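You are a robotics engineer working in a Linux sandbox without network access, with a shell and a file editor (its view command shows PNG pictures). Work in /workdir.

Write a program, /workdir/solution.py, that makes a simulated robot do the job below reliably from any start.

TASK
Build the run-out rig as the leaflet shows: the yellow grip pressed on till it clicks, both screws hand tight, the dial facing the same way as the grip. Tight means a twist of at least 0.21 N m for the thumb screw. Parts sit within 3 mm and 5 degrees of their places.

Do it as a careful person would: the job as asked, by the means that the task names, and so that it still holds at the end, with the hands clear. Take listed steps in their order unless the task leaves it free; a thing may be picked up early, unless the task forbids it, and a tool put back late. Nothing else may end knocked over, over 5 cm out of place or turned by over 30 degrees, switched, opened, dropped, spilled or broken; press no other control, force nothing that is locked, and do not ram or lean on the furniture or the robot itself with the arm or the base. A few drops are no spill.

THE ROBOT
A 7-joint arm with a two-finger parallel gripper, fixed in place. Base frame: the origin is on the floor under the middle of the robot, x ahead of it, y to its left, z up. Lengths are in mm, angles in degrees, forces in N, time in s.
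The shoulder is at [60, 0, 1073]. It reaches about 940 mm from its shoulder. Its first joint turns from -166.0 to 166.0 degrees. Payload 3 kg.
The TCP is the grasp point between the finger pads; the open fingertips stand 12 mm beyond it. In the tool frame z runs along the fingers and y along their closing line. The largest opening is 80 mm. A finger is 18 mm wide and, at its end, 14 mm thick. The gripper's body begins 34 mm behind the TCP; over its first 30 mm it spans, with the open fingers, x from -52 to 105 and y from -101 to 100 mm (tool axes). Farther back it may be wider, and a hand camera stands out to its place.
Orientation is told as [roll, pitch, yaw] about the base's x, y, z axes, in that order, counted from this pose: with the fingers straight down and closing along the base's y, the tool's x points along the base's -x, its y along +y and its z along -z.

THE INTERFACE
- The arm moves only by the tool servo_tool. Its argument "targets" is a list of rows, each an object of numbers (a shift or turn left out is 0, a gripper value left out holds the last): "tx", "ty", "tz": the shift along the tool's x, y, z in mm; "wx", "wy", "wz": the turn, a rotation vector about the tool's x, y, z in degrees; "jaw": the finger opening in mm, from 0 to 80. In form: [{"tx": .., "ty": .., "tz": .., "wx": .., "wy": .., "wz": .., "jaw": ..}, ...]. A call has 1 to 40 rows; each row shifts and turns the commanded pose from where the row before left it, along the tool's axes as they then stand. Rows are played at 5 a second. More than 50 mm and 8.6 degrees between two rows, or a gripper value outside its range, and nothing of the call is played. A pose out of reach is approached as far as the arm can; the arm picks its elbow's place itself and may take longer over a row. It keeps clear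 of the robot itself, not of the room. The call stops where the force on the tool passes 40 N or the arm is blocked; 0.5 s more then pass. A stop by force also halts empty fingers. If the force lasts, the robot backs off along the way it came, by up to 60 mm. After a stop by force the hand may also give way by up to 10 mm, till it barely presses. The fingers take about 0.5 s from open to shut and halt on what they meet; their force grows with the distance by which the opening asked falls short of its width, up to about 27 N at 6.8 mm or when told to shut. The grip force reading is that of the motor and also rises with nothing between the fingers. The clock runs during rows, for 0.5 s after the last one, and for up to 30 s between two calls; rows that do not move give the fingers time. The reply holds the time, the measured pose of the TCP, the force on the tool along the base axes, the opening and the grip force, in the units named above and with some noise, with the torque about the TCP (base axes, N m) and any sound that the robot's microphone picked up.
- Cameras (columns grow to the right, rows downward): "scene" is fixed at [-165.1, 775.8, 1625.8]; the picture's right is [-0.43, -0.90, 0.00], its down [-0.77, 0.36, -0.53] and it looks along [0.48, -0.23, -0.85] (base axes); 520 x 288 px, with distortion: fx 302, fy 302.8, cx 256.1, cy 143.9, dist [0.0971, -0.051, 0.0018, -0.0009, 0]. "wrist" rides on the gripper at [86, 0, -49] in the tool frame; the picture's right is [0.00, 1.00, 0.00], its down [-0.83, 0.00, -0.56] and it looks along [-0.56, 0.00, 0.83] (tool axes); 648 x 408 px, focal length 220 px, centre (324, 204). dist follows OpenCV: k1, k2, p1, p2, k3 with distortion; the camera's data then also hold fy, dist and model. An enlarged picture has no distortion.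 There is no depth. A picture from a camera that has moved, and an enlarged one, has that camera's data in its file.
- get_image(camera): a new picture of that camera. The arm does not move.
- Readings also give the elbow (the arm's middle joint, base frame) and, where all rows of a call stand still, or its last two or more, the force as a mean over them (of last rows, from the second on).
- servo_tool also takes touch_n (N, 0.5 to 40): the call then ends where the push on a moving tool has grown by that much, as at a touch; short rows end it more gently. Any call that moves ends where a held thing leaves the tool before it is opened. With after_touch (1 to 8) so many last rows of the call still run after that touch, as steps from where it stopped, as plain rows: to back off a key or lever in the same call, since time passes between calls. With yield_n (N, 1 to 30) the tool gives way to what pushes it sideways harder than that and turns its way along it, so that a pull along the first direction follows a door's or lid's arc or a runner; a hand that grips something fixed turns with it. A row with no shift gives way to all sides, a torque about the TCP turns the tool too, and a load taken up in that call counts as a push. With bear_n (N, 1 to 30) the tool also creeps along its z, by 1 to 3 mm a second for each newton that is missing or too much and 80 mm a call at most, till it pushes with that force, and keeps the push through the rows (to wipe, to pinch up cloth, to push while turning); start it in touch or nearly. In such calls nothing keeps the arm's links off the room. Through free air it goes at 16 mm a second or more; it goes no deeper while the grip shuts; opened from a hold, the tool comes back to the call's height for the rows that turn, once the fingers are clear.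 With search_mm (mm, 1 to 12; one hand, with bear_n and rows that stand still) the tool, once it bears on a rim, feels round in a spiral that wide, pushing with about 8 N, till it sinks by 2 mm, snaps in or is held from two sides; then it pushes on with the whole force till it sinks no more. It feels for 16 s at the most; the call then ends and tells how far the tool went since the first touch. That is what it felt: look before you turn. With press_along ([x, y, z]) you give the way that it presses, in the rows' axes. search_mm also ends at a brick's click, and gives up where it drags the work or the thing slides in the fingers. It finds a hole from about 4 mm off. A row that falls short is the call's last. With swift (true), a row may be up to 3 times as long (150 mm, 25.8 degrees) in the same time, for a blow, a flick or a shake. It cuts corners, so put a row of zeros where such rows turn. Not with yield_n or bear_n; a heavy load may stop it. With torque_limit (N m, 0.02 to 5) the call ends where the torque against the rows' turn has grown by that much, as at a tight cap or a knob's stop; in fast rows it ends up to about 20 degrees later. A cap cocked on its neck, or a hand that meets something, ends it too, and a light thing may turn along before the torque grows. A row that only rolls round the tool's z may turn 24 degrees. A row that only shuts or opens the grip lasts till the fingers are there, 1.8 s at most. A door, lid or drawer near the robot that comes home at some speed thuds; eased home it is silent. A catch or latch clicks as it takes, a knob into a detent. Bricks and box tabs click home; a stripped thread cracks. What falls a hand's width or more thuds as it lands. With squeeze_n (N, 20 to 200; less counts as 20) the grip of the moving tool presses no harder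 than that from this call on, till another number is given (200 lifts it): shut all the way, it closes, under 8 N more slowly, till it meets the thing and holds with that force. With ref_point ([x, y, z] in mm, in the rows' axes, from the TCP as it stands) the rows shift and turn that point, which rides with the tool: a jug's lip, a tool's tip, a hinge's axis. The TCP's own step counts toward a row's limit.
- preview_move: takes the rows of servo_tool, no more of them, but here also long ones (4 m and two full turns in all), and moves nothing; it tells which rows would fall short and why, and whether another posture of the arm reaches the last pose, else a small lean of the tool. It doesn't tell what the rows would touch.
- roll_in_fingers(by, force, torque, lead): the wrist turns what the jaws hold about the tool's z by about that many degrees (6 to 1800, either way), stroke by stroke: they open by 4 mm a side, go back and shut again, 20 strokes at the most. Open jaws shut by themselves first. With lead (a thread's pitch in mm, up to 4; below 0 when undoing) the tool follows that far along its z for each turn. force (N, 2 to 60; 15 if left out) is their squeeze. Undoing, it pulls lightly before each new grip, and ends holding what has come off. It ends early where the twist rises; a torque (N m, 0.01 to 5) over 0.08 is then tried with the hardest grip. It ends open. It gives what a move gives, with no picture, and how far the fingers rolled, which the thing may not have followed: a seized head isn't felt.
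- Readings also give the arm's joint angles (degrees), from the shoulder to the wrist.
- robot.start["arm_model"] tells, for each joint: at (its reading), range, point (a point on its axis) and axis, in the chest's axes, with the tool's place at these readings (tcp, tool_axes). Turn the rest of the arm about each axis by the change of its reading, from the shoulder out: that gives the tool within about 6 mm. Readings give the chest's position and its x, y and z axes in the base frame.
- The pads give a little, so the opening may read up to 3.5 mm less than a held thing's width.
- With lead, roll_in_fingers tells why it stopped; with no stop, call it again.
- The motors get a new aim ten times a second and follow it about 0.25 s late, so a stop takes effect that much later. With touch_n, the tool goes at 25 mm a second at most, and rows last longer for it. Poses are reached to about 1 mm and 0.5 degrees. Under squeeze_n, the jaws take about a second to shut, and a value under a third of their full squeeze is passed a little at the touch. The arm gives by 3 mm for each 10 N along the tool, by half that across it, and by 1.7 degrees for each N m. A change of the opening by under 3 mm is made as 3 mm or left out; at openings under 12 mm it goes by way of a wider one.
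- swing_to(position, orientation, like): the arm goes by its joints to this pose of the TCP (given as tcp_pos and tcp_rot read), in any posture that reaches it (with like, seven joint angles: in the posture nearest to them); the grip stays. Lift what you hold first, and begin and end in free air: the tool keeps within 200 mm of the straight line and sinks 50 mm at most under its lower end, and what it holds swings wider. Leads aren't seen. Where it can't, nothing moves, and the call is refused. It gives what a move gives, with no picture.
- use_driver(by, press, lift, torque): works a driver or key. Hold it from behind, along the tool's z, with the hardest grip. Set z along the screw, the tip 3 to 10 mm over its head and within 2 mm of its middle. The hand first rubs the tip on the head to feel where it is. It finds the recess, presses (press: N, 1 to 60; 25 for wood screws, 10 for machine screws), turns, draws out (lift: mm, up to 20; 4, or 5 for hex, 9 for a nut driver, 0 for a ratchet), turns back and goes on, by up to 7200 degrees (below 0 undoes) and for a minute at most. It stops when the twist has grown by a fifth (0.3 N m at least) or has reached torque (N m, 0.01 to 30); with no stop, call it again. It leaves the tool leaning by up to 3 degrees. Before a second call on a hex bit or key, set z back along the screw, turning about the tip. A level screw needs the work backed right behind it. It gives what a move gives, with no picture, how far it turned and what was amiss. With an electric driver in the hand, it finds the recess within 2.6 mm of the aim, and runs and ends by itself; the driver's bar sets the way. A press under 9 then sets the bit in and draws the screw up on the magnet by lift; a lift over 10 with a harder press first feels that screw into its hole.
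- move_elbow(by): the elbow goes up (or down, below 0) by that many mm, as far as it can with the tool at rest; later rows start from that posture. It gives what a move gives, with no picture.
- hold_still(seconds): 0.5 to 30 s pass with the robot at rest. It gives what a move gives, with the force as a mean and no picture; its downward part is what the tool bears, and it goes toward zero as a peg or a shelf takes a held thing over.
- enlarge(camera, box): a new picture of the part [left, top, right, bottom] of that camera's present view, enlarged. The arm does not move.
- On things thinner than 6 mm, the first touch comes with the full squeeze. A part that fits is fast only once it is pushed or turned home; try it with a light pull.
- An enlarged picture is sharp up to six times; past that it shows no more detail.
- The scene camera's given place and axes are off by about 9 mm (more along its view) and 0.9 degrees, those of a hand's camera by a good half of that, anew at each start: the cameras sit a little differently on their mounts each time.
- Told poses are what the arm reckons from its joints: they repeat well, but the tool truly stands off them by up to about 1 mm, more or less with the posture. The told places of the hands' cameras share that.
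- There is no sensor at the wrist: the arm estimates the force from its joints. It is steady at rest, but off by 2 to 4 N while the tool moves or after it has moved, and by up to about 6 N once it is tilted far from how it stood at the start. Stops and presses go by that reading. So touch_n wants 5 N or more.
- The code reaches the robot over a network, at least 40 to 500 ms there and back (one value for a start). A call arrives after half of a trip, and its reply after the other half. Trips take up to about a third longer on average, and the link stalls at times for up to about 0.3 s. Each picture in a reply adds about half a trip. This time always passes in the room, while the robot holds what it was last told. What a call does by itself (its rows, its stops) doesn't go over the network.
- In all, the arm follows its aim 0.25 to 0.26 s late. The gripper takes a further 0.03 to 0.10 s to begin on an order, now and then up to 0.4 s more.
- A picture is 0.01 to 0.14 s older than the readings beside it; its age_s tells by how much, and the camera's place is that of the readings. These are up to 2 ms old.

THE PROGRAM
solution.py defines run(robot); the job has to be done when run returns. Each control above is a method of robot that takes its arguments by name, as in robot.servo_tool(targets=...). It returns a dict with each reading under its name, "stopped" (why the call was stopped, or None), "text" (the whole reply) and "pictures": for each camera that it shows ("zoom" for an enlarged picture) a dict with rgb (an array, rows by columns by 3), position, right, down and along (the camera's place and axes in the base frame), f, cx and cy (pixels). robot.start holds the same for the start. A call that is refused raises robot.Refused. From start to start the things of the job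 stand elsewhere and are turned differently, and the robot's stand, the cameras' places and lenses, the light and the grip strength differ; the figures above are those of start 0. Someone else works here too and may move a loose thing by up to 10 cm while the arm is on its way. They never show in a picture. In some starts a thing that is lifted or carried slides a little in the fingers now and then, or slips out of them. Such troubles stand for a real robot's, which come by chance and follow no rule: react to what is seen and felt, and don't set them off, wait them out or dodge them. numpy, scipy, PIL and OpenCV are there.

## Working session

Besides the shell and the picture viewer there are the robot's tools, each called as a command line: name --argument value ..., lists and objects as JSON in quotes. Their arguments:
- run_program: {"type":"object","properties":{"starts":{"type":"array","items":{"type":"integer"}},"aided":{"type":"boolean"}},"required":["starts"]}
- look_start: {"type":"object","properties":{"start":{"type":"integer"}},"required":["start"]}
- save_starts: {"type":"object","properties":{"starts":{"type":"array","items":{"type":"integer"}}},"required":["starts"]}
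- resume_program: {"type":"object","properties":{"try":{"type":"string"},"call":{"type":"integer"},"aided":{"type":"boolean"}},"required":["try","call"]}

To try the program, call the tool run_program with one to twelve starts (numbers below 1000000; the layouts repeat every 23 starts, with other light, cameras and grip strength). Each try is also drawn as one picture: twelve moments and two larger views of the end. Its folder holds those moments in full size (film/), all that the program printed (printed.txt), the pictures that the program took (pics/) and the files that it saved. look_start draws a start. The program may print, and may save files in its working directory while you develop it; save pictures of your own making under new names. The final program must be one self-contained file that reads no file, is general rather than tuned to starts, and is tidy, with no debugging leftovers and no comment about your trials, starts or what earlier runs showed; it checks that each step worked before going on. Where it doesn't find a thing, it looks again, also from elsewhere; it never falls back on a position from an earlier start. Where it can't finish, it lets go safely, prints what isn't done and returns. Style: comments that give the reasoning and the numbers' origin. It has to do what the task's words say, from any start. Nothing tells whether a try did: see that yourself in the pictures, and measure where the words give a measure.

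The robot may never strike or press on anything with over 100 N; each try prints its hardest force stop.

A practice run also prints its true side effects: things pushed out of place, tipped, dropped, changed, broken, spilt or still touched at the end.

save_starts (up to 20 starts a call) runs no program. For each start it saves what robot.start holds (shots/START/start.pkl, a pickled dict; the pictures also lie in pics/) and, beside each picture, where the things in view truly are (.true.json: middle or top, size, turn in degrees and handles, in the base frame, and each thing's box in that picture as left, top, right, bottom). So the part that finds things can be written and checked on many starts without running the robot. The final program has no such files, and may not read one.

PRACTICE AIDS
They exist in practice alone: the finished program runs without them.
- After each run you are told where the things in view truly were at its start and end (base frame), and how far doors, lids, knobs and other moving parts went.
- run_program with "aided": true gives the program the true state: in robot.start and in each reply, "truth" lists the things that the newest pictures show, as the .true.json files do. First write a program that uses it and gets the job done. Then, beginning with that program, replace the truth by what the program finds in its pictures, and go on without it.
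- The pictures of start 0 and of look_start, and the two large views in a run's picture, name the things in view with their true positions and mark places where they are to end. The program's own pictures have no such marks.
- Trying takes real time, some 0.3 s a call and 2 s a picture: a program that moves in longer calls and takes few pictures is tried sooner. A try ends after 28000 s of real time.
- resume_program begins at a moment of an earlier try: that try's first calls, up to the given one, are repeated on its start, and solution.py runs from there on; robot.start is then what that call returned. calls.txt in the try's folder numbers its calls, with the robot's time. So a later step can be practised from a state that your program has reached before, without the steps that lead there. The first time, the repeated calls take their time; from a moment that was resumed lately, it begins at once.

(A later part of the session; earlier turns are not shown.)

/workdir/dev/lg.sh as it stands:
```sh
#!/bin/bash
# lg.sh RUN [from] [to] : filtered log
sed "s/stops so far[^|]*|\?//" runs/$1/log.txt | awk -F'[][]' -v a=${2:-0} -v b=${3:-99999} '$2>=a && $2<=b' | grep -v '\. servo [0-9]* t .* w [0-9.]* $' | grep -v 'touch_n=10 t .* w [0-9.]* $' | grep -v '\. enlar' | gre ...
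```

```bash
cd /workdir; cat src/a_geom.py src/c_parts.py src/f_reach.py
```

```text
"""Builds the run-out rig in the leaflet's order.

Every part is found with the wrist camera by fitting its edge model to pictures, is
measured again in the fingers, and is checked in its seat before the next one is fetched.
Poses are 4x4 matrices in the robot's base frame; lengths are in mm, angles in degrees.
"""
import itertools
from collections import Counter
from contextlib import contextmanager, suppress
from functools import cached_property, partial

import cv2
import numpy as np
from scipy.optimize import least_squares
from scipy.spatial.transform import Rotation

X, Y, Z = np.eye(3)


# ---------------------------------------------------------------- geometry

def unit(v):
    v = np.asarray(v, float)
    return v / np.maximum(np.linalg.norm(v, axis=-1, keepdims=True), 1e-9)


def shift(x=0.0, y=0.0, z=0.0):
    T = np.eye(4)
    T[:3, 3] = x, y, z
    return T


def turn(axis, degrees):
    T = np.eye(4)
    T[:3, :3] = cv2.Rodrigues(np.radians(degrees) * np.asarray(axis, float))[0]
    return T


def frame(x, y, z, origin=(0, 0, 0)):
    T = np.eye(4)
    T[:3] = np.stack([x, y, z, origin], 1)
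    return T


def inv(T):
    out = np.eye(4)
    out[:3, :3] = T[:3, :3].T
    out[:3, 3] = -T[:3, :3].T @ T[:3, 3]
    return out


def carry(T, points):
    return np.asarray(points, float) @ T[:3, :3].T + T[:3, 3]


def carry_all(poses, points):
    """The points as each pose carries them."""
    rows = poses[:, :3].reshape(-1, 4).astype(np.float32) @ np.c_[points, np.ones(len(points))].T.astype(np.float32)
    return rows.reshape(len(poses), 3, len(points)).transpose(0, 2, 1)


def rotvec(T):
    return Rotation.from_matrix(T[:3, :3]).as_rotvec(degrees=True)


def from_six(d):
    """The pose that is shifted by d[:3] and turned by the rotation vector d[3:]."""
    return shift(*d[:3]) @ turn(d[3:], 1.0)


def to_six(T):
    return np.r_[T[:3, 3], rotvec(T)]


def near(A, B, mm, degrees):
    d = to_six(inv(A) @ B)
    return np.linalg.norm(d[:3]) < mm and np.linalg.norm(d[3:]) < degrees


def about(point, T):
    """The motion T, carried out about a point instead of the origin."""
    return shift(*point) @ T @ shift(*-np.asarray(point, float))


def angle(a, b):
    return np.degrees(np.arccos(np.clip(unit(a) @ unit(b), -1, 1)))


def heading(v):
    return np.degrees(np.arctan2(v[1], v[0]))


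def swing_onto(a, b):
    """The least turn that lays direction a on direction b."""
    axis = np.cross(a, b)
    if np.linalg.norm(axis) < 1e-9:
        axis = np.cross(a, X if abs(a[0]) < 0.9 else Y)
    return turn(unit(axis), angle(a, b))


def between(A, B, s):
    """The pose a fraction s of the straight way from A to B."""
    T = A @ turn(rotvec(inv(A) @ B), s)
    T[:3, 3] = (1 - s) * A[:3, 3] + s * B[:3, 3]
    return T


# ---------------------------------------------------------------- the kit

# Sizes were measured in calibrated close-ups of the parts.
TABLE = 740.0
PLATE = 20.0                    # top of the base plate above the table
POST_X, POST_Y = 55.0, -5.0     # the pillars' counterbores; the rig's front is the base's -y
VEE_Y, STOP_Y = (31.0, -41.0), 61.0
BAR_HOLE = -75.0                # along the white block
BAR_IN_BLOCK = shift(BAR_HOLE, 0, 4)
FACING_FRONT = frame(X, Z, -Y)  # lays a part's z axis along -y
SPARE = 1.0                     # penalty of a hold that serves to move a part but not to fit it


class Kind(Shape):
    """A sort of part.

    It looks the same after a turn by `period` degrees about its z axis (0: round). rests are
    the ways it can lie on a level surface, the usual one first. holds are the places for the
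    fingers: (middle of the touch, closing line, width, penalty).
    """

    def __init__(self, name, colour, period):
        super().__init__(name)
        self.colour, self.period, self.rests, self.holds = colour, period, [], []

    @cached_property
    def bulk(self):
        """Forty points spread through the part, drawn in from its surface."""
        points = np.random.default_rng(0).uniform(self.corners.min(0), self.corners.max(0), (20000, 3))
        return points[self.contains(points, -1)][:40]

    @cached_property
    def hull(self):
        return self.skin(4)

    @cached_property
    def grasps(self):
        """Tool poses in the part's frame, with their widths and penalties."""
        out = []
        for point, line, width, penalty in self.holds:
            ahead = unit(np.cross(line, X if line is Y else Y))
            # Of a round part's two mirrored grasps one is the other, spun by half a turn.
            sides = (1,) if not self.period and line is not Z else (1, -1)
            for tilt, side in itertools.product(range(0, 360, 9), sides):
                z = carry(turn(line, tilt), ahead)
                tool = frame(np.cross(side * line, z), side * line, z, point)
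                # Nearer the fingertips the hold is weaker, but they clear what the part rests on.
                for dx, dz in ((0, 0), (0, 3.5), (0, 6), (4, 3.5), (-4, 3.5)):
                    out.append((tool @ shift(-dx, 0, -dz), width, penalty + 0.011 * dz ** 2 + 0.05 * abs(dx)))
        return tuple(np.array(a) for a in zip(*out))

    def twins(self, T, step=15):
        """The poses in which the part looks as it does at T."""
        return np.array([T @ turn(Z, a) for a in range(0, 360, self.period or step)])

    def lies(self, *turns):
        for T in turns:
            x, y, _ = carry(T, self.middle)
            self.rests.append(shift(-x, -y, -carry(T, self.corners)[:, 2].min()) @ T)
        return self

    def held(self, line, width, penalty, *points):
        self.holds += [(np.array(p, float), line, width, penalty) for p in points]
        return self


def make_base():
    kind = Kind("base", "slate", 360).box(150, 150, 2, PLATE, 1, gap=3).block((-70, 70), (-70, 70), (0, 2))
    for x in (-POST_X, POST_X):
        kind.ring(10.2, PLATE, shift(x, POST_Y)).ring(9.2, PLATE - 0.3, shift(x, POST_Y))
    for (x, y), side in itertools.product([(12, VEE_Y[0]), (12, VEE_Y[1]), (8, STOP_Y)], (1, -1)):
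        kind.rod(3, PLATE, 29, shift(side * x, y), rims=(0, 1.3))
    return kind.lies(UP)


def make_holder(name, colour, height, holes):
    kind = Kind(name, colour, 360).box(200, 56, 0, height, 1, gap=2)
    for x, radius in holes:
        kind.ring(radius, height, shift(x))
    return kind.held(Y, 56, 0, *((x, 0, height - 10) for x in (0, -35, 35))).lies(UP)


def make_leaflet():
    board = shift(y=-96.5, z=2) @ turn(X, 60)
    kind = Kind("leaflet", "white", 360).block((-210, 210), (0, 302), (-3, 0), board)
    corners = [(-210, 0, 0), (210, 0, 0), (210, 302, 0), (-210, 302, 0)]
    for a, b in zip(corners, corners[1:] + corners[:1]):
        kind.line(a, b, board, gap=5)
    kind.core = carry(board, (0, 20, 0))    # often only its foot is in view
    return kind.block((-210, 210), (-92, 96.5), (0, 2)).lies(UP)


def make_vee():
    kind = Kind("vee block", "steel", 180)
    kind.wire([(-20, 0), (20, 0), (20, 33), (15, 33), (0, 18), (-15, 33), (-20, 33)], -11, 11, FACING_FRONT)
    for half in (UP, turn(Z, 180)):
        kind.solid([(0, 0), (20, 0), (20, 33), (15, 33), (0, 18)], -11, 11, half @ FACING_FRONT)
        kind.hole(3.6, 0, half @ shift(12))
    kind.held(X, 40, 0, (0, 0, 19)).held(Y, 22, 0.3, (0, 0, 14)).held(X, 40, SPARE, (0, 5, 26), (0, 5, 7))
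    return kind.lies(UP, turn(X, 90), turn(Y, 90), OVER)


def make_stop():
    kind = Kind("end stop", "red", 180).box(30, 16, 0, 38, 1)
    for x in (-8, 8):       # only the holes tell which way up it is, so they are sampled closely
        kind.hole(3.6, 0, shift(x), gap=0.6)
    kind.held(X, 30, 0, (0, 0, 24)).held(Y, 16, 0.3, (0, 0, 24))
    kind.held(X, 30, SPARE, (0, 3, 31), (0, 3, 7)).held(Y, 16, SPARE, (8, 0, 31), (8, 0, 7))
    return kind.lies(UP, turn(X, 90), turn(Y, 90), OVER)


def make_bar():
    kind = Kind("test bar", "steel", 0).rod(6, 0, 134, rims=(0.8, 0.5)).rod(4, 134, 148, rims=(None, 1.2))
    kind.held(Y, 12, 0, (0, 0, 64)).held(Y, 12, 0.3, (0, 0, 72), (0, 0, 54))
    kind.held(Y, 12, SPARE, (0, 0, 32), (0, 0, 105)).held(Y, 12, SPARE + 1, (0, 0, 10), (0, 0, 126))
    return kind.lies(turn(Y, 90))


def make_grip():
    kind = Kind("grip", "yellow", 0).rod(15.2, 0, 18, rims=(1.2, 1.2)).hole(4.5, 0, gap=0.5)
    kind.held(Y, 30, 0, (0, 0, 9)).held(Y, 30, 0.2, (0, 0, 13))
    return kind.lies(UP, OVER, turn(Y, 90))


def make_pillar():
    kind = Kind("pillar", "blue", 0).rod(9, 0, 52, rims=(1, 0.5)).rod(6, 52, 59, rims=(0, 1)).ring(3.8, 59)
    kind.held(Y, 18, 0, (0, 0, 40)).held(Y, 18, SPARE, (0, 0, 15)).held(Z, 59, SPARE, (0, 0, 29.5))
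    return kind.lies(UP, turn(Y, 90), OVER)


def make_bridge():
    kind = Kind("bridge", "black", 180).box(140, 26, 0, 12, 0.8, gap=2)
    for (x, radius), z in itertools.product([(-POST_X, 7.1), (0, 8.1), (POST_X, 7.1)], (0, 12)):
        kind.ring(radius, z, shift(x))
    kind.held(Y, 26, 0, (0, 0, 8)).held(Y, 26, 0.8, (22, 0, 8), (-22, 0, 8)).held(Z, 12, 0.5, (20, 0, 6))
    return kind.lies(UP, turn(X, 90))


def make_screw():
    kind = Kind("thumb screw", "steel", 0).rod(2.9, 0, 69, rims=(1.2, 0)).ring(2.9, 15).rod(9.45, 69, 77)
    kind.rod(13.9, 77, 90, rims=(0, 1.5))
    kind.held(Y, 28, 0, (0, 0, 83.5)).held(Y, 6, SPARE, (0, 0, 55)).held(Z, 21, SPARE, (9, 0, 79.5), (-9, 0, 79.5))
    return kind.lies(turn(Y, 81.8), OVER)


def make_bush():
    kind = Kind("bush", "brass", 0).rod(7, 0, 11, rims=(0.8, 0)).rod(11, 11, 23, rims=(0.8, 0.8))
    kind.ring(5.7, 23).ring(4.1, 22.4).ring(4.1, 0)
    kind.held(Y, 22, 0, (0, 0, 18)).held(Y, 14, SPARE, (0, 0, 3))
    return kind.lies(UP, OVER, turn(Y, 90))


def make_dial():
    body = shift(z=71) @ FACING_FRONT
    kind = Kind("dial", "white", 360).rod(2, 0, 14, rims=(0.8, None)).rod(4, 14, 37, rims=(0.8, 0))
    kind.rod(7.5, 37, 46, rims=(0, None)).rod(4, 96, 106, rims=(None, 0.5))
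    kind.rod(28, 4.5, 9.5, body, rims=(0, None)).ring(25.3, 10, body).rod(26.7, -10, 4.5, body, rims=(0, None))
    kind.held(X, 56, 0, (0, -4, 71)).held(X, 56, 0.6, (0, 1, 71)).held(Y, 20, 0.5, (0, 0, 80))
    for slant in (-50, -25, 25, 50):
        kind.held(carry(turn(Y, slant), X), 56, SPARE, (0, -4, 71))
    return kind.lies(turn(X, -90), turn(X, 90))


UP, OVER = np.eye(4), turn(X, 180)
BASE, LEAFLET = make_base(), make_leaflet()
WHITE_BLOCK = make_holder("white block", "white", 30, [(BAR_HOLE, 7), (-20, 10), (30, 10), (78, 8)])
BLACK_BLOCK = make_holder("black block", "black", 42, [(-75, 4), (-10, 4), (65, 5)])
HOLDERS = WHITE_BLOCK, BLACK_BLOCK
FIXTURES = LEAFLET, BASE, *HOLDERS
VEE, STOP, BAR, GRIP, PILLAR = make_vee(), make_stop(), make_bar(), make_grip(), make_pillar()
BRIDGE, SCREW, BUSH, DIAL = make_bridge(), make_screw(), make_bush(), make_dial()


# ---------------------------------------------------------------- the arm's reach and room

TOOL_DOWN = frame(-X, Y, -Z)
CAMERA = shift(86, 0, -48.5) @ turn((-26.83, -26.81, 87.07), 1.0)     # in the tool frame, as drawn
FRAME = np.array([648.0, 408.0])                                      # its picture's size

# The hand in the tool frame, as far as it was seen in pictures of it.
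HAND = Shape("hand").block((-22, 22), (-102, 102), (-60, -34)).block((-31, 31), (-102, 102), (-110, -58))
HAND.block((-53, -28), (-18, 18), (-83, -46)).rod(45, -170, -110).block((-30, 30), (-89, 89), (-152, -110))
HAND.solid([(96, -49), (73, -62), (28, -88), (28, -102), (88, -86), (111, -70)], -14, 14, FACING_FRONT)
FINGER = Shape("finger").block((-9, 9), (0, 14.5), (-35, 10.5)).block((-11, 11), (12, 26), (-35, -20))
HAND_SKIN, FINGER_SKIN = HAND.skin(12), FINGER.skin(4)


def finger_poses(tool, width):
    return [tool @ turn(Z, a) @ shift(y=width / 2) for a in (0, 180)]


def finger_room(relief, poses, widths, within):
    rooms = []
    for side in (1, -1):
        finger = poses.copy()
        finger[:, :3, 3] += side * np.reshape(widths, (-1, 1)) / 2 * poses[:, :3, 1]
        rooms.append(relief.room(finger, FINGER_SKIN * (1, side, 1), within))
    return np.minimum(*rooms)


def dot(a, b):
    return (a * b).sum(-1, keepdims=True)


class Linkage:
    """The arm's geometry, taken from the robot's own model of it."""

    def __init__(self, start):
        model = start["arm_model"]
        point, axis = np.array(model["point"]), np.array(model["axis"])
        self.shoulder = point[1] + start["chest position"]
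        self.limits = np.array(model["range"], float)
        self.upper = (point[3] - point[1]) @ axis[2]
        self.fore = (point[5] - point[3]) @ axis[4]
        self.crank = np.linalg.norm(point[3] - point[1] - self.upper * axis[2])     # the elbow's offset
        self.tool = (model["tcp"] - point[5]) @ axis[6]
        self.side = np.linalg.norm(model["tcp"] - point[5] - self.tool * axis[6])   # the wrist's offset

    def forward(self, q):
        """Tool poses for rows of joint angles, and the middles of balls that cover the arm."""
        frames = [np.eye(3)]
        for k, axis in enumerate("zyzyzyz"):
            frames.append(frames[-1] @ Rotation.from_euler(axis, q[:, k:k + 1], degrees=True).as_matrix())
        upper, fore, hand = frames[3], frames[4], frames[6]
        elbow = self.shoulder + upper @ (self.crank, 0, self.upper)
        wrist = elbow + fore @ (-self.crank, 0, self.fore)
        poses = np.tile(np.eye(4), (len(q), 1, 1))
        poses[:, :3, :3], poses[:, :3, 3] = frames[7], wrist + hand @ (-self.side, 0, self.tool)
        balls = [wrist + hand @ p for p in [(0, 0, 0), (0, 65, 0), (0, -65, 0), (-self.side, 0, 0)]]
        balls += [wrist + s * (elbow - wrist) + side * hand[..., 1] for s in (0.3, 0.6, 1) for side in (-40, 40)]
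        return poses, np.stack(balls, 1)

    def inverse(self, poses):
        """The easiest elbow-up posture for each tool pose, and its strain (inf: out of reach).

        With the last joint's angle given, the others follow in closed form; it is tried in steps.
        """
        q7 = np.arange(self.limits[6, 0] + 16, self.limits[6, 1] - 15, 5.0)[:, None]
        x, y, z, tcp = np.moveaxis(poses[:, None, :3], -1, 0)
        c, s = np.cos(np.radians(q7)), np.sin(np.radians(q7))
        axis6 = x * s + y * c
        span = tcp - self.tool * z + self.side * (x * c - y * s) - self.shoulder
        far, way = np.linalg.norm(span, axis=-1, keepdims=True), unit(span)
        a, b = np.hypot(self.upper, self.crank), np.hypot(self.fore, self.crank)
        bend = np.arccos(np.clip((far ** 2 - a * a - b * b) / (2 * a * b), -1, 1))
        q4 = bend + np.arctan2(self.crank, self.upper) + np.arctan2(self.crank, self.fore)
        dip = np.arcsin(a * np.sin(bend) / far) + np.arctan2(self.crank, self.fore)
        across = axis6 - dot(axis6, way) * way
        sway = -dot(axis6, way) / np.tan(dip) / (np.linalg.norm(across, axis=-1, keepdims=True) + 1e-9)
        lower = unit(np.cross(way, across))
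        sag = sway * unit(across) - np.sign(lower[..., 2:]) * np.sqrt(np.clip(1 - sway ** 2, 0, 1)) * lower
        axis5, axis4 = way * np.cos(dip) + sag * np.sin(dip), np.cross(way, sag)
        axis3 = axis5 * np.cos(q4) - np.cross(axis4, axis5) * np.sin(q4)
        lean = np.where(dot(axis3, np.cross(axis4, Z)) < 0, -1, 1)
        ahead = unit(lean * axis3 * (1, 1, 0))

        def turned(first, second, axis):
            return np.arctan2(dot(np.cross(first, second), axis), dot(first, second))

        q = np.degrees(np.concatenate([np.arctan2(ahead[..., 1:2], ahead[..., :1]),
                                       lean * np.arccos(np.clip(axis3[..., 2:], -1, 1)),
                                       turned(np.cross(Z, ahead), axis4, axis3), q4, turned(axis4, axis6, axis5),
                                       turned(axis5, z, axis6), np.radians(q7) + 0 * q4], -1))
        room = np.minimum(q - self.limits[:, 0], self.limits[:, 1] - q)
        bend = np.degrees(bend[..., 0])
        # Strain grows with a swung-out elbow, a twisted or straight wrist, a joint near its end
        # and an arm near its full stretch.
        strain = (5 * axis4[..., 2] ** 2 + (q[..., 2] / 120) ** 2 + (q[..., 4] / 130) ** 2
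                  + 3 * np.clip(1 - q[..., 5] / 22, 0, 1.5) ** 2
                  + 2 * np.square(np.clip(1 - room / 25, 0, 1)).sum(-1) + 3 * np.clip(1 - bend / 40, 0, 1) ** 2)
        strain[(np.abs(sway[..., 0]) > 1) | (room.min(-1) < 6) | (bend < 11) | (np.abs(axis4[..., 2]) > 0.7)] = np.inf
        best = np.arange(len(poses)), strain.argmin(1)
        return q[best], strain[best]

    def arm_room(self, relief, q):
        balls = self.forward(q)[1]
        return (balls[..., 2] - np.maximum(relief.under(balls, 45) + 65, relief.under(balls, 70) + 40)).min(1)

    def cost(self, relief, poses, widths):
        """What it costs to come straight down to each pose with the fingers open round widths.

        Gives the costs (inf: impossible) and the widest gap beside each finger that keeps room.
        """
        costs, gaps = np.full(len(poses), np.inf), np.zeros(len(poses))
        todo = np.flatnonzero((poses[:, 2, 2] < -0.3) & (np.abs(poses[:, 2, 1]) < 0.3))
        todo = todo[carry_all(poses[todo], np.vstack([HAND.corners, FINGER.corners]))[..., 2].min(1) > TABLE]
        todo = todo[finger_room(relief, poses[todo], widths[todo] + 5, 1) > 0.8]
        todo = todo[relief.room(poses[todo], HAND_SKIN, 6) > 4]
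        poses, widths = poses[todo], widths[todo]
        q, strain = self.inverse(poses)
        arm_room = self.arm_room(relief, q) if len(q) else strain
        strain = np.where(arm_room < 10, np.inf, strain + self.inverse(shift(z=70) @ poses)[1])
        tight = 1.0 * (relief.room(poses, HAND_SKIN, 14) < 9) + 1.0 * (arm_room < 40)
        gap, pinch = np.full(len(todo), 2.5), np.full(len(todo), 2.5)
        for side, within, price in ((3.5, 2, 1.2), (5, 3, 0.4), (9, 4, 0)):
            clear = finger_room(relief, poses, widths + 2 * side, within) > 0.8
            gap[clear], pinch[clear] = side, price
        # Upright fingers that close on a level line grip and press most truly.
        posture = 2.5 * (1 + poses[:, 2, 2]) + 8 * np.abs(poses[:, 2, 1])
        costs[todo], gaps[todo] = 0.5 * strain + tight + pinch + posture, gap
        return costs, gaps
```

```bash
cd /workdir; cat src/e_scene.py; cat runs/027_start19/printed.txt | tail -8; cat runs/027_start20/printed.txt | tail -8; ls runs/027_start20 | head -8; cat dev/log.py
```

```text
# ---------------------------------------------------------------- the things on the table

def nearest_views(views, point):
    """The three views that have a point nearest to their middle."""
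    return sorted(views, key=lambda v: np.abs((v.project(point) - v.centre) / v.size).max())[:3]


def ranked(found):
    return sorted(found, key=lambda pair: -pair[0])


class Thing:
    """One part or fixture. pose is None while its place is unknown; seat is its pose on the base
    once it is fitted, home where it stood before a nudge, and last where it was last held."""

    def __init__(self, kind, pose=None):
        self.kind, self.pose, self.seat, self.home, self.last = kind, pose, None, None, None

    @property
    def middle(self):
        return carry(self.pose, self.kind.middle)

    @property
    def askew(self):
        """Whether it leans on something, instead of standing upright or lying in one of its own ways."""
        ups = self.kind.twins(self.pose, 4)[:, 2, :3]
        return max((ups @ rest[2, :3]).max() for rest in [UP, *self.kind.rests]) < np.cos(np.radians(6))

    def distance(self, point):
        return np.linalg.norm(carry(self.pose, self.kind.bulk) - point, axis=1).min()


class Relief:
    """The height of the tallest thing over each square millimetre of the table."""

    LOW, SIZE = (-500, -700), (2000, 1800)

    def __init__(self, things):
        self.height = np.full(self.SIZE, TABLE, np.float32)
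        self.grown = {0: self.height}
        for thing in things:
            for normals, offsets, corners in thing.kind.solids:
                normals = normals @ thing.pose[:3, :3].T
                offsets = offsets + normals @ thing.pose[:3, 3] + 0.3     # half a cell, so that no rim is missed
                cells = self.cells(carry(thing.pose, corners))
                (i0, j0), (i1, j1) = np.min(cells, 1), np.max(cells, 1) + 1
                i, j = np.mgrid[i0:i1, j0:j1]
                rise = np.where(np.abs(normals[:, 2]) < 1e-6, 1e-6, normals[:, 2])
                z = (offsets - (np.dstack([j, i]) + self.LOW) @ normals[:, :2].T) / rise
                top, bottom = z[..., rise > 0].min(-1), z[..., rise < 0].max(-1)
                patch = self.height[i0:i1, j0:j1]
                patch[:] = np.maximum(patch, np.where(top > bottom, top - 0.3, TABLE))

    def cells(self, points):
        j, i = ((points[..., k] + (0.5 - self.LOW[k])).astype(np.int32) for k in (0, 1))
        return np.clip(i, 0, self.SIZE[0] - 1), np.clip(j, 0, self.SIZE[1] - 1)

    def under(self, points, within=0):
        """The greatest height within so many mm sideways of each point."""
        if within not in self.grown:
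            form = cv2.MORPH_ELLIPSE if within < 10 else cv2.MORPH_RECT
            self.grown[within] = cv2.dilate(self.height, cv2.getStructuringElement(form, (2 * within + 1,) * 2))
        return self.grown[within][self.cells(points)]

    def room(self, poses, skin, within):
        """For each pose, how high a body stays over all that is within so many mm of it sideways."""
        rooms = [np.zeros(0)]
        for k in range(0, len(poses), 200):
            points = carry_all(poses[k:k + 200], skin)
            rooms.append((points[..., 2] - self.under(points, within)).min(1))
        return np.concatenate(rooms)


class Scene:
    """What is known of the table and the things on it."""

    def __init__(self):
        # Large things come first: they hide and carry the small ones.
        self.things = [Thing(kind) for kind in (*FIXTURES, BRIDGE, DIAL, STOP, GRIP, BUSH, PILLAR, PILLAR,
                                                BAR, VEE, VEE, SCREW, SCREW)]
        self.base, self.tones, self.outline = self.all(BASE)[0], None, None
        self.height_doubt = 6.0     # of things on the table, till the camera is calibrated

    def all(self, kind):
        return [t for t in self.things if t.kind is kind]

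    def known(self, *left_out):
        return [t for t in self.things if t.pose is not None and t not in left_out]

    def blockers(self, *left_out):
        return [(t.kind, t.pose) for t in self.known(*left_out)]

    def loose(self, *left_out):
        """The known things that can be gripped and aren't yet part of the rig."""
        return [t for t in self.known(*left_out) if t.seat is None and t.kind.holds]

    def riders(self, thing):
        """The loose things that stand on or in this one."""
        relief = Relief([thing])
        return [t for t in self.loose(thing) if relief.under(t.middle, 3) > TABLE + 1 and t.middle[2] > thing.middle[2] + 8]

    @contextmanager
    def supposing(self, poses):
        """Lets things stand at other poses for a while, or (with None) be gone."""
        real = {thing: thing.pose for thing in poses}
        try:
            for thing in poses:
                thing.pose = poses[thing]
            yield
        finally:
            for thing in poses:
                thing.pose = real[thing]

    def learn_table(self, views):
        """The table's tones, which follow the light and the camera's cast, and its outline."""
        tones = np.vstack([view.tones[::4, ::4].reshape(-1, 3) for view in views])
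        self.tones = np.median(tones[np.abs(tones[:, 1] - np.percentile(tones[:, 1], 85)) < 0.06], 0)
        cells = np.dstack([*np.mgrid[-500:1300:5, -700:1300:5], np.full((360, 400), TABLE)])
        green = seen = 0
        for view in views:
            pixels = view.project(cells)
            inside = view.inside(pixels)
            green, seen = green + inside * view.sample(view.coloured("table", self.tones), pixels) / 255, seen + inside
        solid = cv2.morphologyEx((green > 0.7 * seen).astype(np.uint8), cv2.MORPH_OPEN, np.ones((5, 5)))
        self.outline = cv2.convexHull(cells[solid > 0, :2].astype(np.float32))[:, 0]

    def inset(self, points):
        """How far points lie inside the table's outline."""
        inward = unit((np.roll(self.outline, -1, 0) - self.outline) @ [[0, 1], [-1, 0]])
        return (points[..., :2] @ inward.T - (self.outline * inward).sum(1)).min(-1)

    def guesses(self, thing, views, rest, relief, on_top):
        """Rough poses in one way of lying, with scores: a search over places and headings."""
        kind, blockers = thing.kind, self.blockers(thing)
        core = carry(rest, kind.core)
        rest = shift(-core[0], -core[1]) @ rest
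        step = np.clip(kind.radius / 14, 3, 15)
        low, high = self.outline.min(0), self.outline.max(0)
        cells = np.mgrid[low[0]:high[0]:step, low[1]:high[1]:step].reshape(2, -1).T
        cells = np.c_[cells, relief.under(cells)]
        cells = cells[((cells[:, 2] > TABLE + 1) == on_top) & (cells[:, 2] < TABLE + 45)]
        spots = cells + core[2] * Z
        share = np.array([view.sample(view.coloured(kind.colour, self.tones, 11), view.project(spots))
                          * view.inside(view.project(spots), 8) for view in views]) / 255
        keep = np.flatnonzero(share.max(0) > 0.4)
        # The floor beyond the table's edge has the colours of the large things, which stand well inside it.
        keep = keep[self.inset(cells[keep]) > (60 if kind in FIXTURES else 12 - kind.radius / 3)]
        seen = np.array([view.unhidden(spots[keep], blockers) for view in views]).reshape(len(views), -1)
        cells = cells[keep[(share[:, keep] * seen).sum(0) > 0.3 * np.maximum(seen.sum(0), 1)]]

        upright = abs(rest[2, 2]) > 0.99
        headings = [0] if upright and not kind.period else np.arange(0, kind.period if upright else 360, 12)
        tiles = np.unique(np.floor(cells[:, :2] / (30 * step)), axis=0, return_inverse=True)[1].ravel()
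        out = []
        for tile in np.unique(tiles):
            places = cells[tiles == tile]
            middle = places.mean(0)
            near = nearest_views(views, middle)
            scores = np.array([[1, 0.5, 0.6] @ self.scores(kind, shift(*middle) @ turn(Z, yaw) @ rest,
                                                           places - middle, near[:2], step) for yaw in headings])
            for _ in range(2):
                k, i = np.unravel_index(scores.argmax(), scores.shape)
                out.append((scores[k, i], shift(*places[i]) @ turn(Z, headings[k]) @ rest, step))
                scores[:, np.linalg.norm(places - places[i], axis=1) < 6 * step] = 0
        return [g for g in out if g[0] > 0]

    def narrow(self, kind, T, views, step):
        """A rough pose, improved on ever finer grids."""
        swing = 6.0
        while step > 2:
            step = min(step / 2, 6)
            offsets = step * np.mgrid[-8:9, -8:9, 0:1].reshape(3, -1).T
            poses = [about(carry(T, kind.middle), turn(Z, k * swing)) @ T for k in (0, -0.5, 0.5, -1, 1)]
            scores = np.array([[1, 0.1, 0.3] @ self.scores(kind, P, offsets, views, step) for P in poses])
            k, i = np.unravel_index((scores - 1e-3 * np.linalg.norm(offsets, axis=1)).argmax(), scores.shape)
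            T, swing = shift(*offsets[i]) @ poses[k], swing / 2
        return T

    def scores(self, kind, T, offsets, views, step, blockers=()):
        """For the part at T, moved by each offset: the shares of its edges that show within
        about step mm, of its bulk that has its colour, and of its surroundings that are table."""
        corners = carry(T, kind.corners)
        ways = np.linspace(0, 2 * np.pi, 12, endpoint=False)
        ways = (3 + 1.5 * step) * np.c_[np.cos(ways), np.sin(ways)]
        rim = cv2.convexHull((corners[:, None, :2] + ways).reshape(-1, 2).astype(np.float32))[:, 0]
        rim = np.vstack([rim, rim[:1]])
        run = np.r_[0, np.cumsum(np.linalg.norm(np.diff(rim, axis=0), axis=1))]
        marks = np.linspace(0, run[-1], 40, endpoint=False)
        halo = np.c_[np.interp(marks, run, rim[:, 0]), np.interp(marks, run, rim[:, 1]), np.full(40, TABLE)]
        bulk = carry(T, kind.bulk)
        sums, counts = np.outer([0, 0, 3.0], np.ones(len(offsets))), np.full((3, len(offsets)), 5.0)
        for view in views:
            scale = view.f / np.linalg.norm(T[:3, 3] - view.eye)
            points, _, normals = (a[::1 + len(a) // 80] for a in view.edges(kind, T, blockers))
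            layer = np.round(np.arctan2(normals[:, 1], normals[:, 0]) * 8 / np.pi).astype(int) % 8
            tests = ((points, view.directed(int(np.ceil(0.6 * step * scale))), layer),
                     (bulk[view.unhidden(bulk, blockers)], view.coloured(kind.colour, self.tones)),
                     (halo[view.unhidden(halo, [(kind, T), *blockers])], view.coloured("table", self.tones)))
            for k, (cloud, image, *index) in enumerate(tests):
                pixels = view.project(cloud + offsets[:, None])
                inside = view.inside(pixels)
                sums[k] += (view.sample(image, pixels, *index) * inside).sum(1) / 255
                counts[k] += inside.sum(1)
        return sums / counts

    def clashes(self, thing, T):
        """Whether the thing at T would stand inside another one."""
        points = carry(T, thing.kind.bulk)
        return any(kind.contains(carry(inv(pose), points), -1).mean() > 0.25 for kind, pose in self.blockers(thing))

    def search(self, thing, views, thorough=False):
        """Poses that the thing may have, as (merit, fit), the likeliest first.

        A thorough search also tries its unusual ways of lying and the tops of flat things.
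        """
        kind, blockers = thing.kind, self.blockers(thing)
        relief = Relief(t for t in self.known(thing) if t.kind in (*FIXTURES, BRIDGE))
        cases = itertools.product(kind.rests, (False, True)) if thorough else [(kind.rests[0], False)]
        guesses = [g for rest, on_top in cases for g in self.guesses(thing, views, rest, relief, on_top)]
        guesses = [g for g in sorted(guesses, key=lambda g: -g[0]) if not self.clashes(thing, g[1])][:5]
        if kind in (BASE, *HOLDERS):    # only pins and holes tell their sides apart
            guesses = [(score, T @ turn(Z, a), step) for score, T, step in guesses[:2]
                       for a in range(0, 360, 90 if kind is BASE else 180)]
        return self.rate(thing, [self.narrow(kind, T, nearest_views(views, T[:3, 3]), step)
                                 for _, T, step in guesses], views)

    def lowered(self, kind, T, views, relief, reach, step):
        """The part in the attitude of T, let down onto the likeliest place within reach mm; as (score, pose)."""
        grid = np.mgrid[-reach:reach + 1:step, -reach:reach + 1:step, 0:1].reshape(3, -1).T
        points = carry(T, kind.hull)
        grid[:, 2] = (relief.under(points + grid[:, None]) - points[:, 2]).max(1)
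        level = np.median(grid[:, 2]) * Z
        scores = [1, 0.3, 0] @ self.scores(kind, shift(*level) @ T, grid - level, views, step)
        return scores.max(), shift(*grid[scores.argmax()]) @ T

    def lean(self, thing, poses, views):
        """Like rate, for a part that may lean on others and be tilted from these poses by 20 degrees."""
        kind, relief, dice = thing.kind, Relief(self.known(thing)), np.random.default_rng(0)
        for spread, step, keep in ((8, 4, 10), (5, 2.5, 8), (2.5, 1.5, 6)):
            tries = [[about(carry(T, kind.middle), turn(wobble, spread)) @ T
                      for wobble in [0 * Z, *dice.normal(size=(20 + 60 // len(poses), 3))]] for T in poses]
            found = [ranked(self.lowered(kind, T, views, relief, 3 * step, step) for T in family)[0] for family in tries]
            poses = [T for _, T in ranked(found)[:keep]]
        return self.rate(thing, poses, views, free=True)

    def tumbled(self, thing, views, spot, reach):
        """Like search, for a part that may lean in any attitude on what is within reach mm of a spot."""
        kind, relief, dice = thing.kind, Relief(self.known(thing)), np.random.default_rng(0)
        # Half of the trial attitudes are quite random, half are near the part's own ways of lying.
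        turns = [frame(*R.T, (0, 0, 0)) for R in Rotation.from_quat(dice.normal(size=(700, 4))).as_matrix()]
        turns += [turn(Z, dice.uniform(0, 360)) @ turn(dice.normal(size=3), 14) @ rest
                  for rest in itertools.islice(itertools.cycle(kind.rests), 700)]
        poses = [shift(*spot - carry(T, kind.middle)) @ T for T in turns[::1 if kind.period else 2]
                 if kind is not BRIDGE or T[2, 2] > 0]     # the bridge is the same either way up
        found = ranked(self.lowered(kind, T, views, relief, reach, np.clip(kind.radius / 7, 4.5, 8)) for T in poses)
        return self.lean(thing, [T for _, T in found[:16]], views)

    def rate(self, thing, poses, views, free=False):
        """Fits the thing from each pose; gives (merit, fit) pairs, the best first.

        Unless it is free or askew, it keeps the height and the tilt at which it rests.
        """
        kind, blockers, found = thing.kind, self.blockers(thing), []
        for T in poses:
            bulk = carry(T, kind.bulk)
            framed = {view: view.inside(view.project(bulk)) for view in views}
            near = [view for view in views if framed[view].mean() > 0.1]
            doubt = [3, 5, 5] if free or Thing(kind, T).askew else [self.height_doubt, 0.05, 0.05]
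            result = fit(kind, T, near, [5, 5, *doubt, 5], 3.5 if free else 2.5, blockers)
            _, colour, clear = self.scores(kind, result.pose, np.zeros((1, 3)), near, 2.5, blockers)[:, 0]
            # A pose that is mostly hidden is borne out by a few chance edges.
            bare = max([view.unhidden(bulk[framed[view]], blockers).mean() for view in near], default=0)
            found.append((((result.support + result.proof) / 2 + 0.3 * colour + 0.3 * clear) * min(1, bare / 0.4), result))
        return ranked(found)
Setback in fitting the first screw: the thumb screw has slipped out of the fingers.
Setback in fitting the dial: a finger has met something beside the dial.
The rig is built.
Setback in fitting the test bar: the test bar has shifted too far in the fingers.
Setback in fitting the test bar: the test bar is not between the fingers.
The rig is built.
calls.txt
film
film.png
log.txt
o031.jpg
o040.jpg
o041.jpg
o052.jpg
import pickle,base64,time,functools
np.set_printoptions(precision=1,suppress=True,linewidth=200)
LOG=open('log.txt','w'); CALLS=[0]; T0=time.time()
def say(*a): print(f'[{CALLS[0]}]',*a,file=LOG,flush=True)
_print=print; LIMIT=[4200]; TRUTH=[]
class Late(BaseException): pass
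class Spy:
    def __init__(s,r): s.r=r; s.start=r.start; s.Refused=r.Refused
    def __getattr__(s,n):
        def f(**k):
            if time.time()-T0>LIMIT[0]: raise Late()
            CALLS[0]+=1; rep=getattr(s.r,n)(**k); TRUTH[:]=rep.get('truth') or TRUTH
            if 'tcp_pos' in rep:
                extra=[l for l in rep['text'].split('\n') if not l.split(':')[0] in ('clock','tcp_pos','tcp_rot','force','mean force','torque','width','grasp_force','joint angles','elbow','chest position','chest axes') and not l.startswith(('joints allow','stops so far'))]
                ex='|'.join(extra).replace("the force on the tool changed by as much as was asked; the commanded pose now lies on the row's line, as far along as the tool got",'TOUCH')
                say('      .',n[:5],len(k.get('targets',[])),*[f'{a}={b:.3g}' for a,b in k.items() if a not in('targets','like','position','orientation')],'t',rep['clock'],'p',rep['tcp_pos'],'F',rep['force'],'w',rep['width'],ex[:400])
            return rep
        return f
_init=Arm.__init__
def init(s,robot): _init(s,Spy(robot))
Arm.__init__=init
_read=Arm.read
def read(s,reply,aims=()):
    r=_read(s,reply,aims)
    if len(aims)==1:
        lag=to_six(inv(aims[0])@s.pose)
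        if np.abs(lag[:3]).max()>3 or np.abs(lag[3:]).max()>1: say('      . lag',lag,'q',s.joints.round())
    return r
Arm.read=read
def save(name,job):
    arm,scene=job.arm,job.scene
    pickle.dump(dict(fix=arm.mount_fix,tones=scene.tones,outline=scene.outline,things=[(t.pose,t.seat) for t in scene.things],call=CALLS[0],
        done=job.done,fitted={STEPS.index(k):scene.things.index(t) for k,t in job.fitted.items()}),open(f'{name}.pkl','wb')); say('SAVED',name,f'real {time.time()-T0:.0f} cpu {time.process_time():.0f}')
def restore(job):
    arm,scene=job.arm,job.scene
    d=pickle.loads(base64.b64decode(STATE)); arm.mount_fix=d['fix']; scene.tones=d['tones']; scene.outline=d['outline']; CALLS[0]=d['call']
    for t,(p,s) in zip(scene.things,d['things']): t.pose,t.seat=p,s
    job.done=d.get('done',set()); job.fitted={STEPS[k]:scene.things[i] for k,i in d.get('fitted',{}).items()}
def show(view,items,tag='',blockers=()):
    im=view.rgb[:,:,::-1].copy()
    for shape,T in items:
        for u,v in view.edges(shape,T,blockers)[1]: cv2.circle(im,(int(round(u*16)),int(round(v*16))),10,(255,0,255),-1,cv2.LINE_AA,4)
    cv2.putText(im,f'{CALLS[0]} {tag}',(4,396),0,.7,(0,255,255),2); cv2.imwrite(f'o{CALLS[0]:03d}.jpg',im)
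    pickle.dump((cv2.imencode('.jpg',view.rgb[:,:,::-1],[1,96])[1],view.pose,view.f,view.centre,getattr(view,'tool',None),[(k.name,T) for k,T in items],[(k.name,T) for k,T in list(blockers)+view.blockers]),open(f'v{CALLS[0]:03d}.pkl','wb'))
_measure=Lookout.measure
def measure(s,kind,starts,doubt,blockers,**o):
    f,c,v=_measure(s,kind,starts,doubt,blockers,**o); A=o.get('axes',starts[0]); piv=o.get('pivot',carry(starts[0],kind.middle))
    L=frame(*A[:3,:3].T,piv); show(v,[(kind,f.pose)],f'{kind.name} {f.proof:.2f} {c:.2f}',blockers)
    say('  measure','held' if 'pivot' in o else '',kind.name,f'pf {f.proof:.2f} n {f.count} col {c:.2f}',to_six(inv(L)@f.pose@inv(starts[0])@L)); return f,c,v
Lookout.measure=measure
_confirm=Lookout.confirm
def confirm(s,thing):
    cu=s.arm.close_up; last=[]; m0=thing.middle
    def flush():
        if last and thing.pose is not None:
            n,v=last.pop(); m,f=s.scene.rate(thing,[thing.pose],[v])[0]; c=CALLS[0]; CALLS[0]=n
            show(v,[(thing.kind,thing.pose)],f'confirm {m:.2f} {f.proof:.2f}',s.scene.blockers(thing)); say('  confirm',thing.kind.name,f'merit {m:.2f} pf {f.proof:.2f} n {f.count}',thing.middle-m0,thing.pose[:3,2]); CALLS[0]=c
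        elif last: n,v=last.pop(); show(v,[(thing.kind,P0)],'lost',s.scene.blockers(thing))
    def close_up(*a):
        flush(); v=cu(*a); last.append((CALLS[0],v)); return v
    s.arm.close_up=close_up; P0=thing.pose
    try: return _confirm(s,thing)
    finally: del s.arm.close_up; flush()
Lookout.confirm=confirm
_place=Lookout.place
def place(s,thing,views):
    r=_place(s,thing,views)
    if r: m,f=s.scene.rate(thing,[thing.pose],views)[0]
    say('  place',thing.kind.name,(thing.middle.round().tolist(),thing.pose[:3,2].round(1).tolist(),f'{m:.2f} {f.proof:.2f}') if r else 'NOT FOUND'); return r
Lookout.place=place
_hunt=Lookout.hunt
def hunt(s,thing,reach):
    cu=s.arm.close_up; got=[]; t=time.process_time()
    def close_up(*a): v=cu(*a); got.append((CALLS[0],v)); return v
    s.arm.close_up=close_up
    try: _hunt(s,thing,reach)
    finally: del s.arm.close_up
    if 'truth' in s.arm.robot.start: s.arm.robot.get_image(camera='wrist')
    c=CALLS[0]; T=thing.pose if thing.pose is not None else shift(*thing.last)
    for n,v in got: CALLS[0]=n; show(v,[(thing.kind,T)],'hunt '+('lost' if thing.pose is None else ''),s.scene.blockers(thing))
    CALLS[0]=c; f=s.scene.rate(thing,[T],[v for n,v in got])[0]
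    say('  hunt',thing.kind.name,'last',thing.last,'LOST' if thing.pose is None else (thing.middle,T[2,:3],thing.askew,f'{f[0]:.2f} {f[1].proof:.2f}'),f'cpu {time.process_time()-t:.0f}',[(t['centre'],t['tilt']) for t in TRUTH if isinstance(t,dict) and thing.kind.name.split()[-1] in t['name'].split()])
Lookout.hunt=hunt
def trace(cls,name,fmt):
    old=getattr(cls,name)
    def f(s,*a,**k):
        t=time.process_time(); r=old(s,*a,**k); say(' ',name,*fmt(s,r,*a),f'cpu {time.process_time()-t:.1f}'); return r
    setattr(cls,name,f)
trace(Job,'next_carry',lambda s,r,step:(step.name,r[0].kind.name,f'cost {r[1].cost:.1f} final {r[1].final} w {r[1].width} rel {r[1].release} tilts {angle((r[0].pose@r[1].grasp)[:3,2],-Z):.0f} {angle((r[1].goal@r[1].grasp)[:3,2],-Z):.0f} goal',r[1].goal[:3,3]))
trace(Job,'grip',lambda s,r,thing,tool,width,gap:(f'w {s.arm.width} of {width} gap {gap}',to_six(inv(tool)@s.arm.pose)))
trace(Arm,'home_in',lambda s,r,goal,way,marks,tip=(0,0,0):('miss',carry(s.pose,tip)-carry(goal,tip)+marks[-1]*way,'q',s.joints.round()))
for n in('slide_in','press_on'): trace(Job,n,lambda s,r,step,tool,aim,way:(r,f'gap {(tool-s.arm.pose)[:3,3]@way:.1f}',(s.arm.pose-tool)[:3,3]))
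trace(Lookout,'calibrate',lambda s,r:(to_six(s.arm.mount_fix),))
_sb=Setback.__init__
def sb(s,*a): _sb(s,*a); say('SETBACK',*a)
Setback.__init__=sb

import traceback
_tasks=Job.tasks; SKIP=[]
def tasks(s):
    def wrap(i,name,act):
        def f():
            say('=====',name)
            try: act()
            except Setback: raise
            except Exception: say('CRASH',traceback.format_exc()); raise
            if name.split()[0]!='fitting': s.done.add(name)
            save(f't{i:02d}',s)
        return f
    return [(n,st,wrap(i,n,a)) for i,(n,st,a) in enumerate(_tasks(s)) if not any(k in n for k in SKIP)]
Job.tasks=tasks
_run0=run
def run(robot):
    try: _run0(robot)
    except Late: print('OUT OF TIME')
_run=run
```

```bash
cd /workdir; grep -n SETBACK runs/027_start19/log.txt runs/027_start20/log.txt | cut -c1-200; dev/lg.sh 027_start20 | awk '/===== fitting the test bar/{f=1} /===== fitting the grip/{f=0} f' | head -120
```

```text
runs/027_start19/log.txt:377:[296] SETBACK the thumb screw has slipped out of the fingers
runs/027_start19/log.txt:551:[444] SETBACK a finger has met something beside the dial
runs/027_start20/log.txt:154:[120] SETBACK the test bar has shifted too far in the fingers
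runs/027_start20/log.txt:189:[158] SETBACK the test bar is not between the fingers
[100] ===== fitting the test bar
[100] next_carry test bar test bar cost 4.9 final True w 12 rel 30.0 tilts 54 36 goal [562.2 491.9 786.2]
[104] . swing 0 t 247.8 p [370.9, 749.7, 1007.0] F [1.5, -0.7, -3.1] w 79.4 
[105] . servo 5 touch_n=15 t 254.0 p [371.5, 749.8, 876.6] F [1.0, -0.2, -2.2] w 79.4 
[106] confirm test bar merit 1.19 pf 0.73 n 192 [0.1 0.7 0.5] [-0. -0. 1.]
[110] home_in miss [0.6 0.6 0.5] q [ 56. 58. 19. 74. 93. 8. -120.]
[111] . servo 5 touch_n=8 t 264.0 p [371.4, 749.8, 807.0] F [1.6, -1.0, -1.2] w 30.1 
[112] grip w 11.5 of 12 gap 9.0 [ 0.4 0.1 0. 0. 0. -0.3]
[114] measure white block pf 0.81 n 229 col 0.35 [-2. 1. -0.8 1.1 -0. 0.4]
[117] measure held test bar pf 0.60 n 109 col 0.82 [-0. -0.4 0.9 0.1 -0.1 0.1]
[119] measure held test bar pf 0.69 n 91 col 0.78 [ 0. 0.1 0.2 0.1 -0. -0. ]
[120] measure base pf 0.79 n 292 col 0.82 [-0.6 0.1 -0.3 0. -0. 0.1]
[120] SETBACK the test bar has shifted too far in the fingers
[123] measure held test bar pf 0.69 n 91 col 0.81 [-0.4 -0. -0. -0.5 -0.6 0.3]
[124] . servo 7 touch_n=8 t 287.4 p [445.5, 335.4, 784.4] F [-1.2, -1.0, -1.9] w 11.5 
[125] . servo 6 touch_n=6 t 289.4 p [444.7, 335.2, 775.9] F [0.5, -0.1, -0.7] w 11.5 
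[130] measure base pf 0.81 n 427 col 0.84 [-0.3 0. -0. -0. -0. 0. ]
[131] measure end stop pf 0.84 n 144 col 0.88 [-0. 0. 0.3 -0.3 -0.1 -0.4]
[137] . swing 0 t 312.9 p [509.1, 4.6, 1099.6] F [0.8, -0.3, -0.1] w 80.0 
[148] place test bar ([454.0, 328.0, 748.0], [0.7, -0.7, -0.0], '1.16 0.56')
[148] ===== fitting the test bar
[148] next_carry test bar test bar cost 0.2 final True w 12 rel 30.0 tilts 0 0 goal [562.2 491.9 786.2]
[151] confirm test bar merit 1.18 pf 0.63 n 253 [-0.7 0.8 -0. ] [ 0.7 -0.7 -0. ]
[155] home_in miss [ 0.6 -0.3 0.1] q [ 34. 28. 6. 133. -9. 20. -86.]
[156] . servo 5 touch_n=8 t 355.9 p [446.2, 336.3, 752.3] F [-1.5, -2.8, 2.9] w 30.4 
[157] . servo 1 t 357.0 p [445.8, 336.2, 752.7] F [0.7, -0.8, 0.5] w 15.8 stopped in row 1: the force on the tool passed its limit at 40 N (the readings are from after the stop); the commanded pose is
[158] SETBACK the test bar is not between the fingers
[162] . swing 0 t 369.0 p [165.1, 437.2, 1100.0] F [0.0, -0.1, -1.1] w 79.7 
[167] . swing 0 t 378.6 p [509.2, 4.7, 1099.9] F [0.9, -0.1, 1.3] w 79.7 
[180] . swing 0 t 403.2 p [-69.2, 386.2, 1097.7] F [1.7, -1.5, -1.6] w 79.7 
[185] . swing 0 t 413.2 p [455.6, 95.3, 1097.5] F [0.6, 0.9, 0.6] w 79.7 
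[190] . swing 0 t 423.1 p [676.3, -376.9, 1116.1] F [0.0, -0.3, -1.5] w 79.7 
[201] . swing 0 t 445.6 p [-170.4, 684.7, 1115.9] F [0.9, -0.6, -0.9] w 79.7 
[202] ===== fitting the test bar
[202] next_carry test bar test bar cost 0.2 final True w 12 rel 30.0 tilts 0 0 goal [562.2 491.9 786.2]
[205] confirm test bar merit 1.19 pf 0.63 n 250 [ 2.5 2.1 -2.2] [ 0.7 -0.7 0. ]
[205] next_carry test bar test bar cost 0.5 final True w 12 rel 30.0 tilts 0 0 goal [562.2 491.9 786.2]
[208] confirm test bar merit 1.24 pf 0.68 n 250 [0.2 0.1 0.1] [ 0.7 -0.7 0. ]
[212] home_in miss [-0.1 0.4 0.1] q [ 45. 28. -3. 132. 4. 20. -95.]
[213] . servo 5 touch_n=8 t 472.2 p [448.9, 338.9, 752.6] F [-1.8, -0.9, 0.3] w 29.8 
[214] grip w 11.2 of 12 gap 9.0 [-0.2 0.9 -0.8 0.1 0.1 0.2]
[217] measure held test bar pf 0.70 n 189 col 0.72 [-0.8 -0.8 1.5 0.3 0.2 0.6]
[218] measure base pf 0.85 n 370 col 0.79 [ 0.1 -0.2 0. -0.1 -0. 0. ]
[223] home_in miss [0.1 0. 0.4] q [ 42. 46. -3. 89. 3. 45. -96.]
[225] slide_in True gap -0.8 [ 0.2 -0.5 -0.8]
[229] measure test bar pf 0.45 n 250 col 0.78 [ 0.2 -0.6 -0.1 0.4 0. 0.3]
[229] SAVED t04 real 699
```

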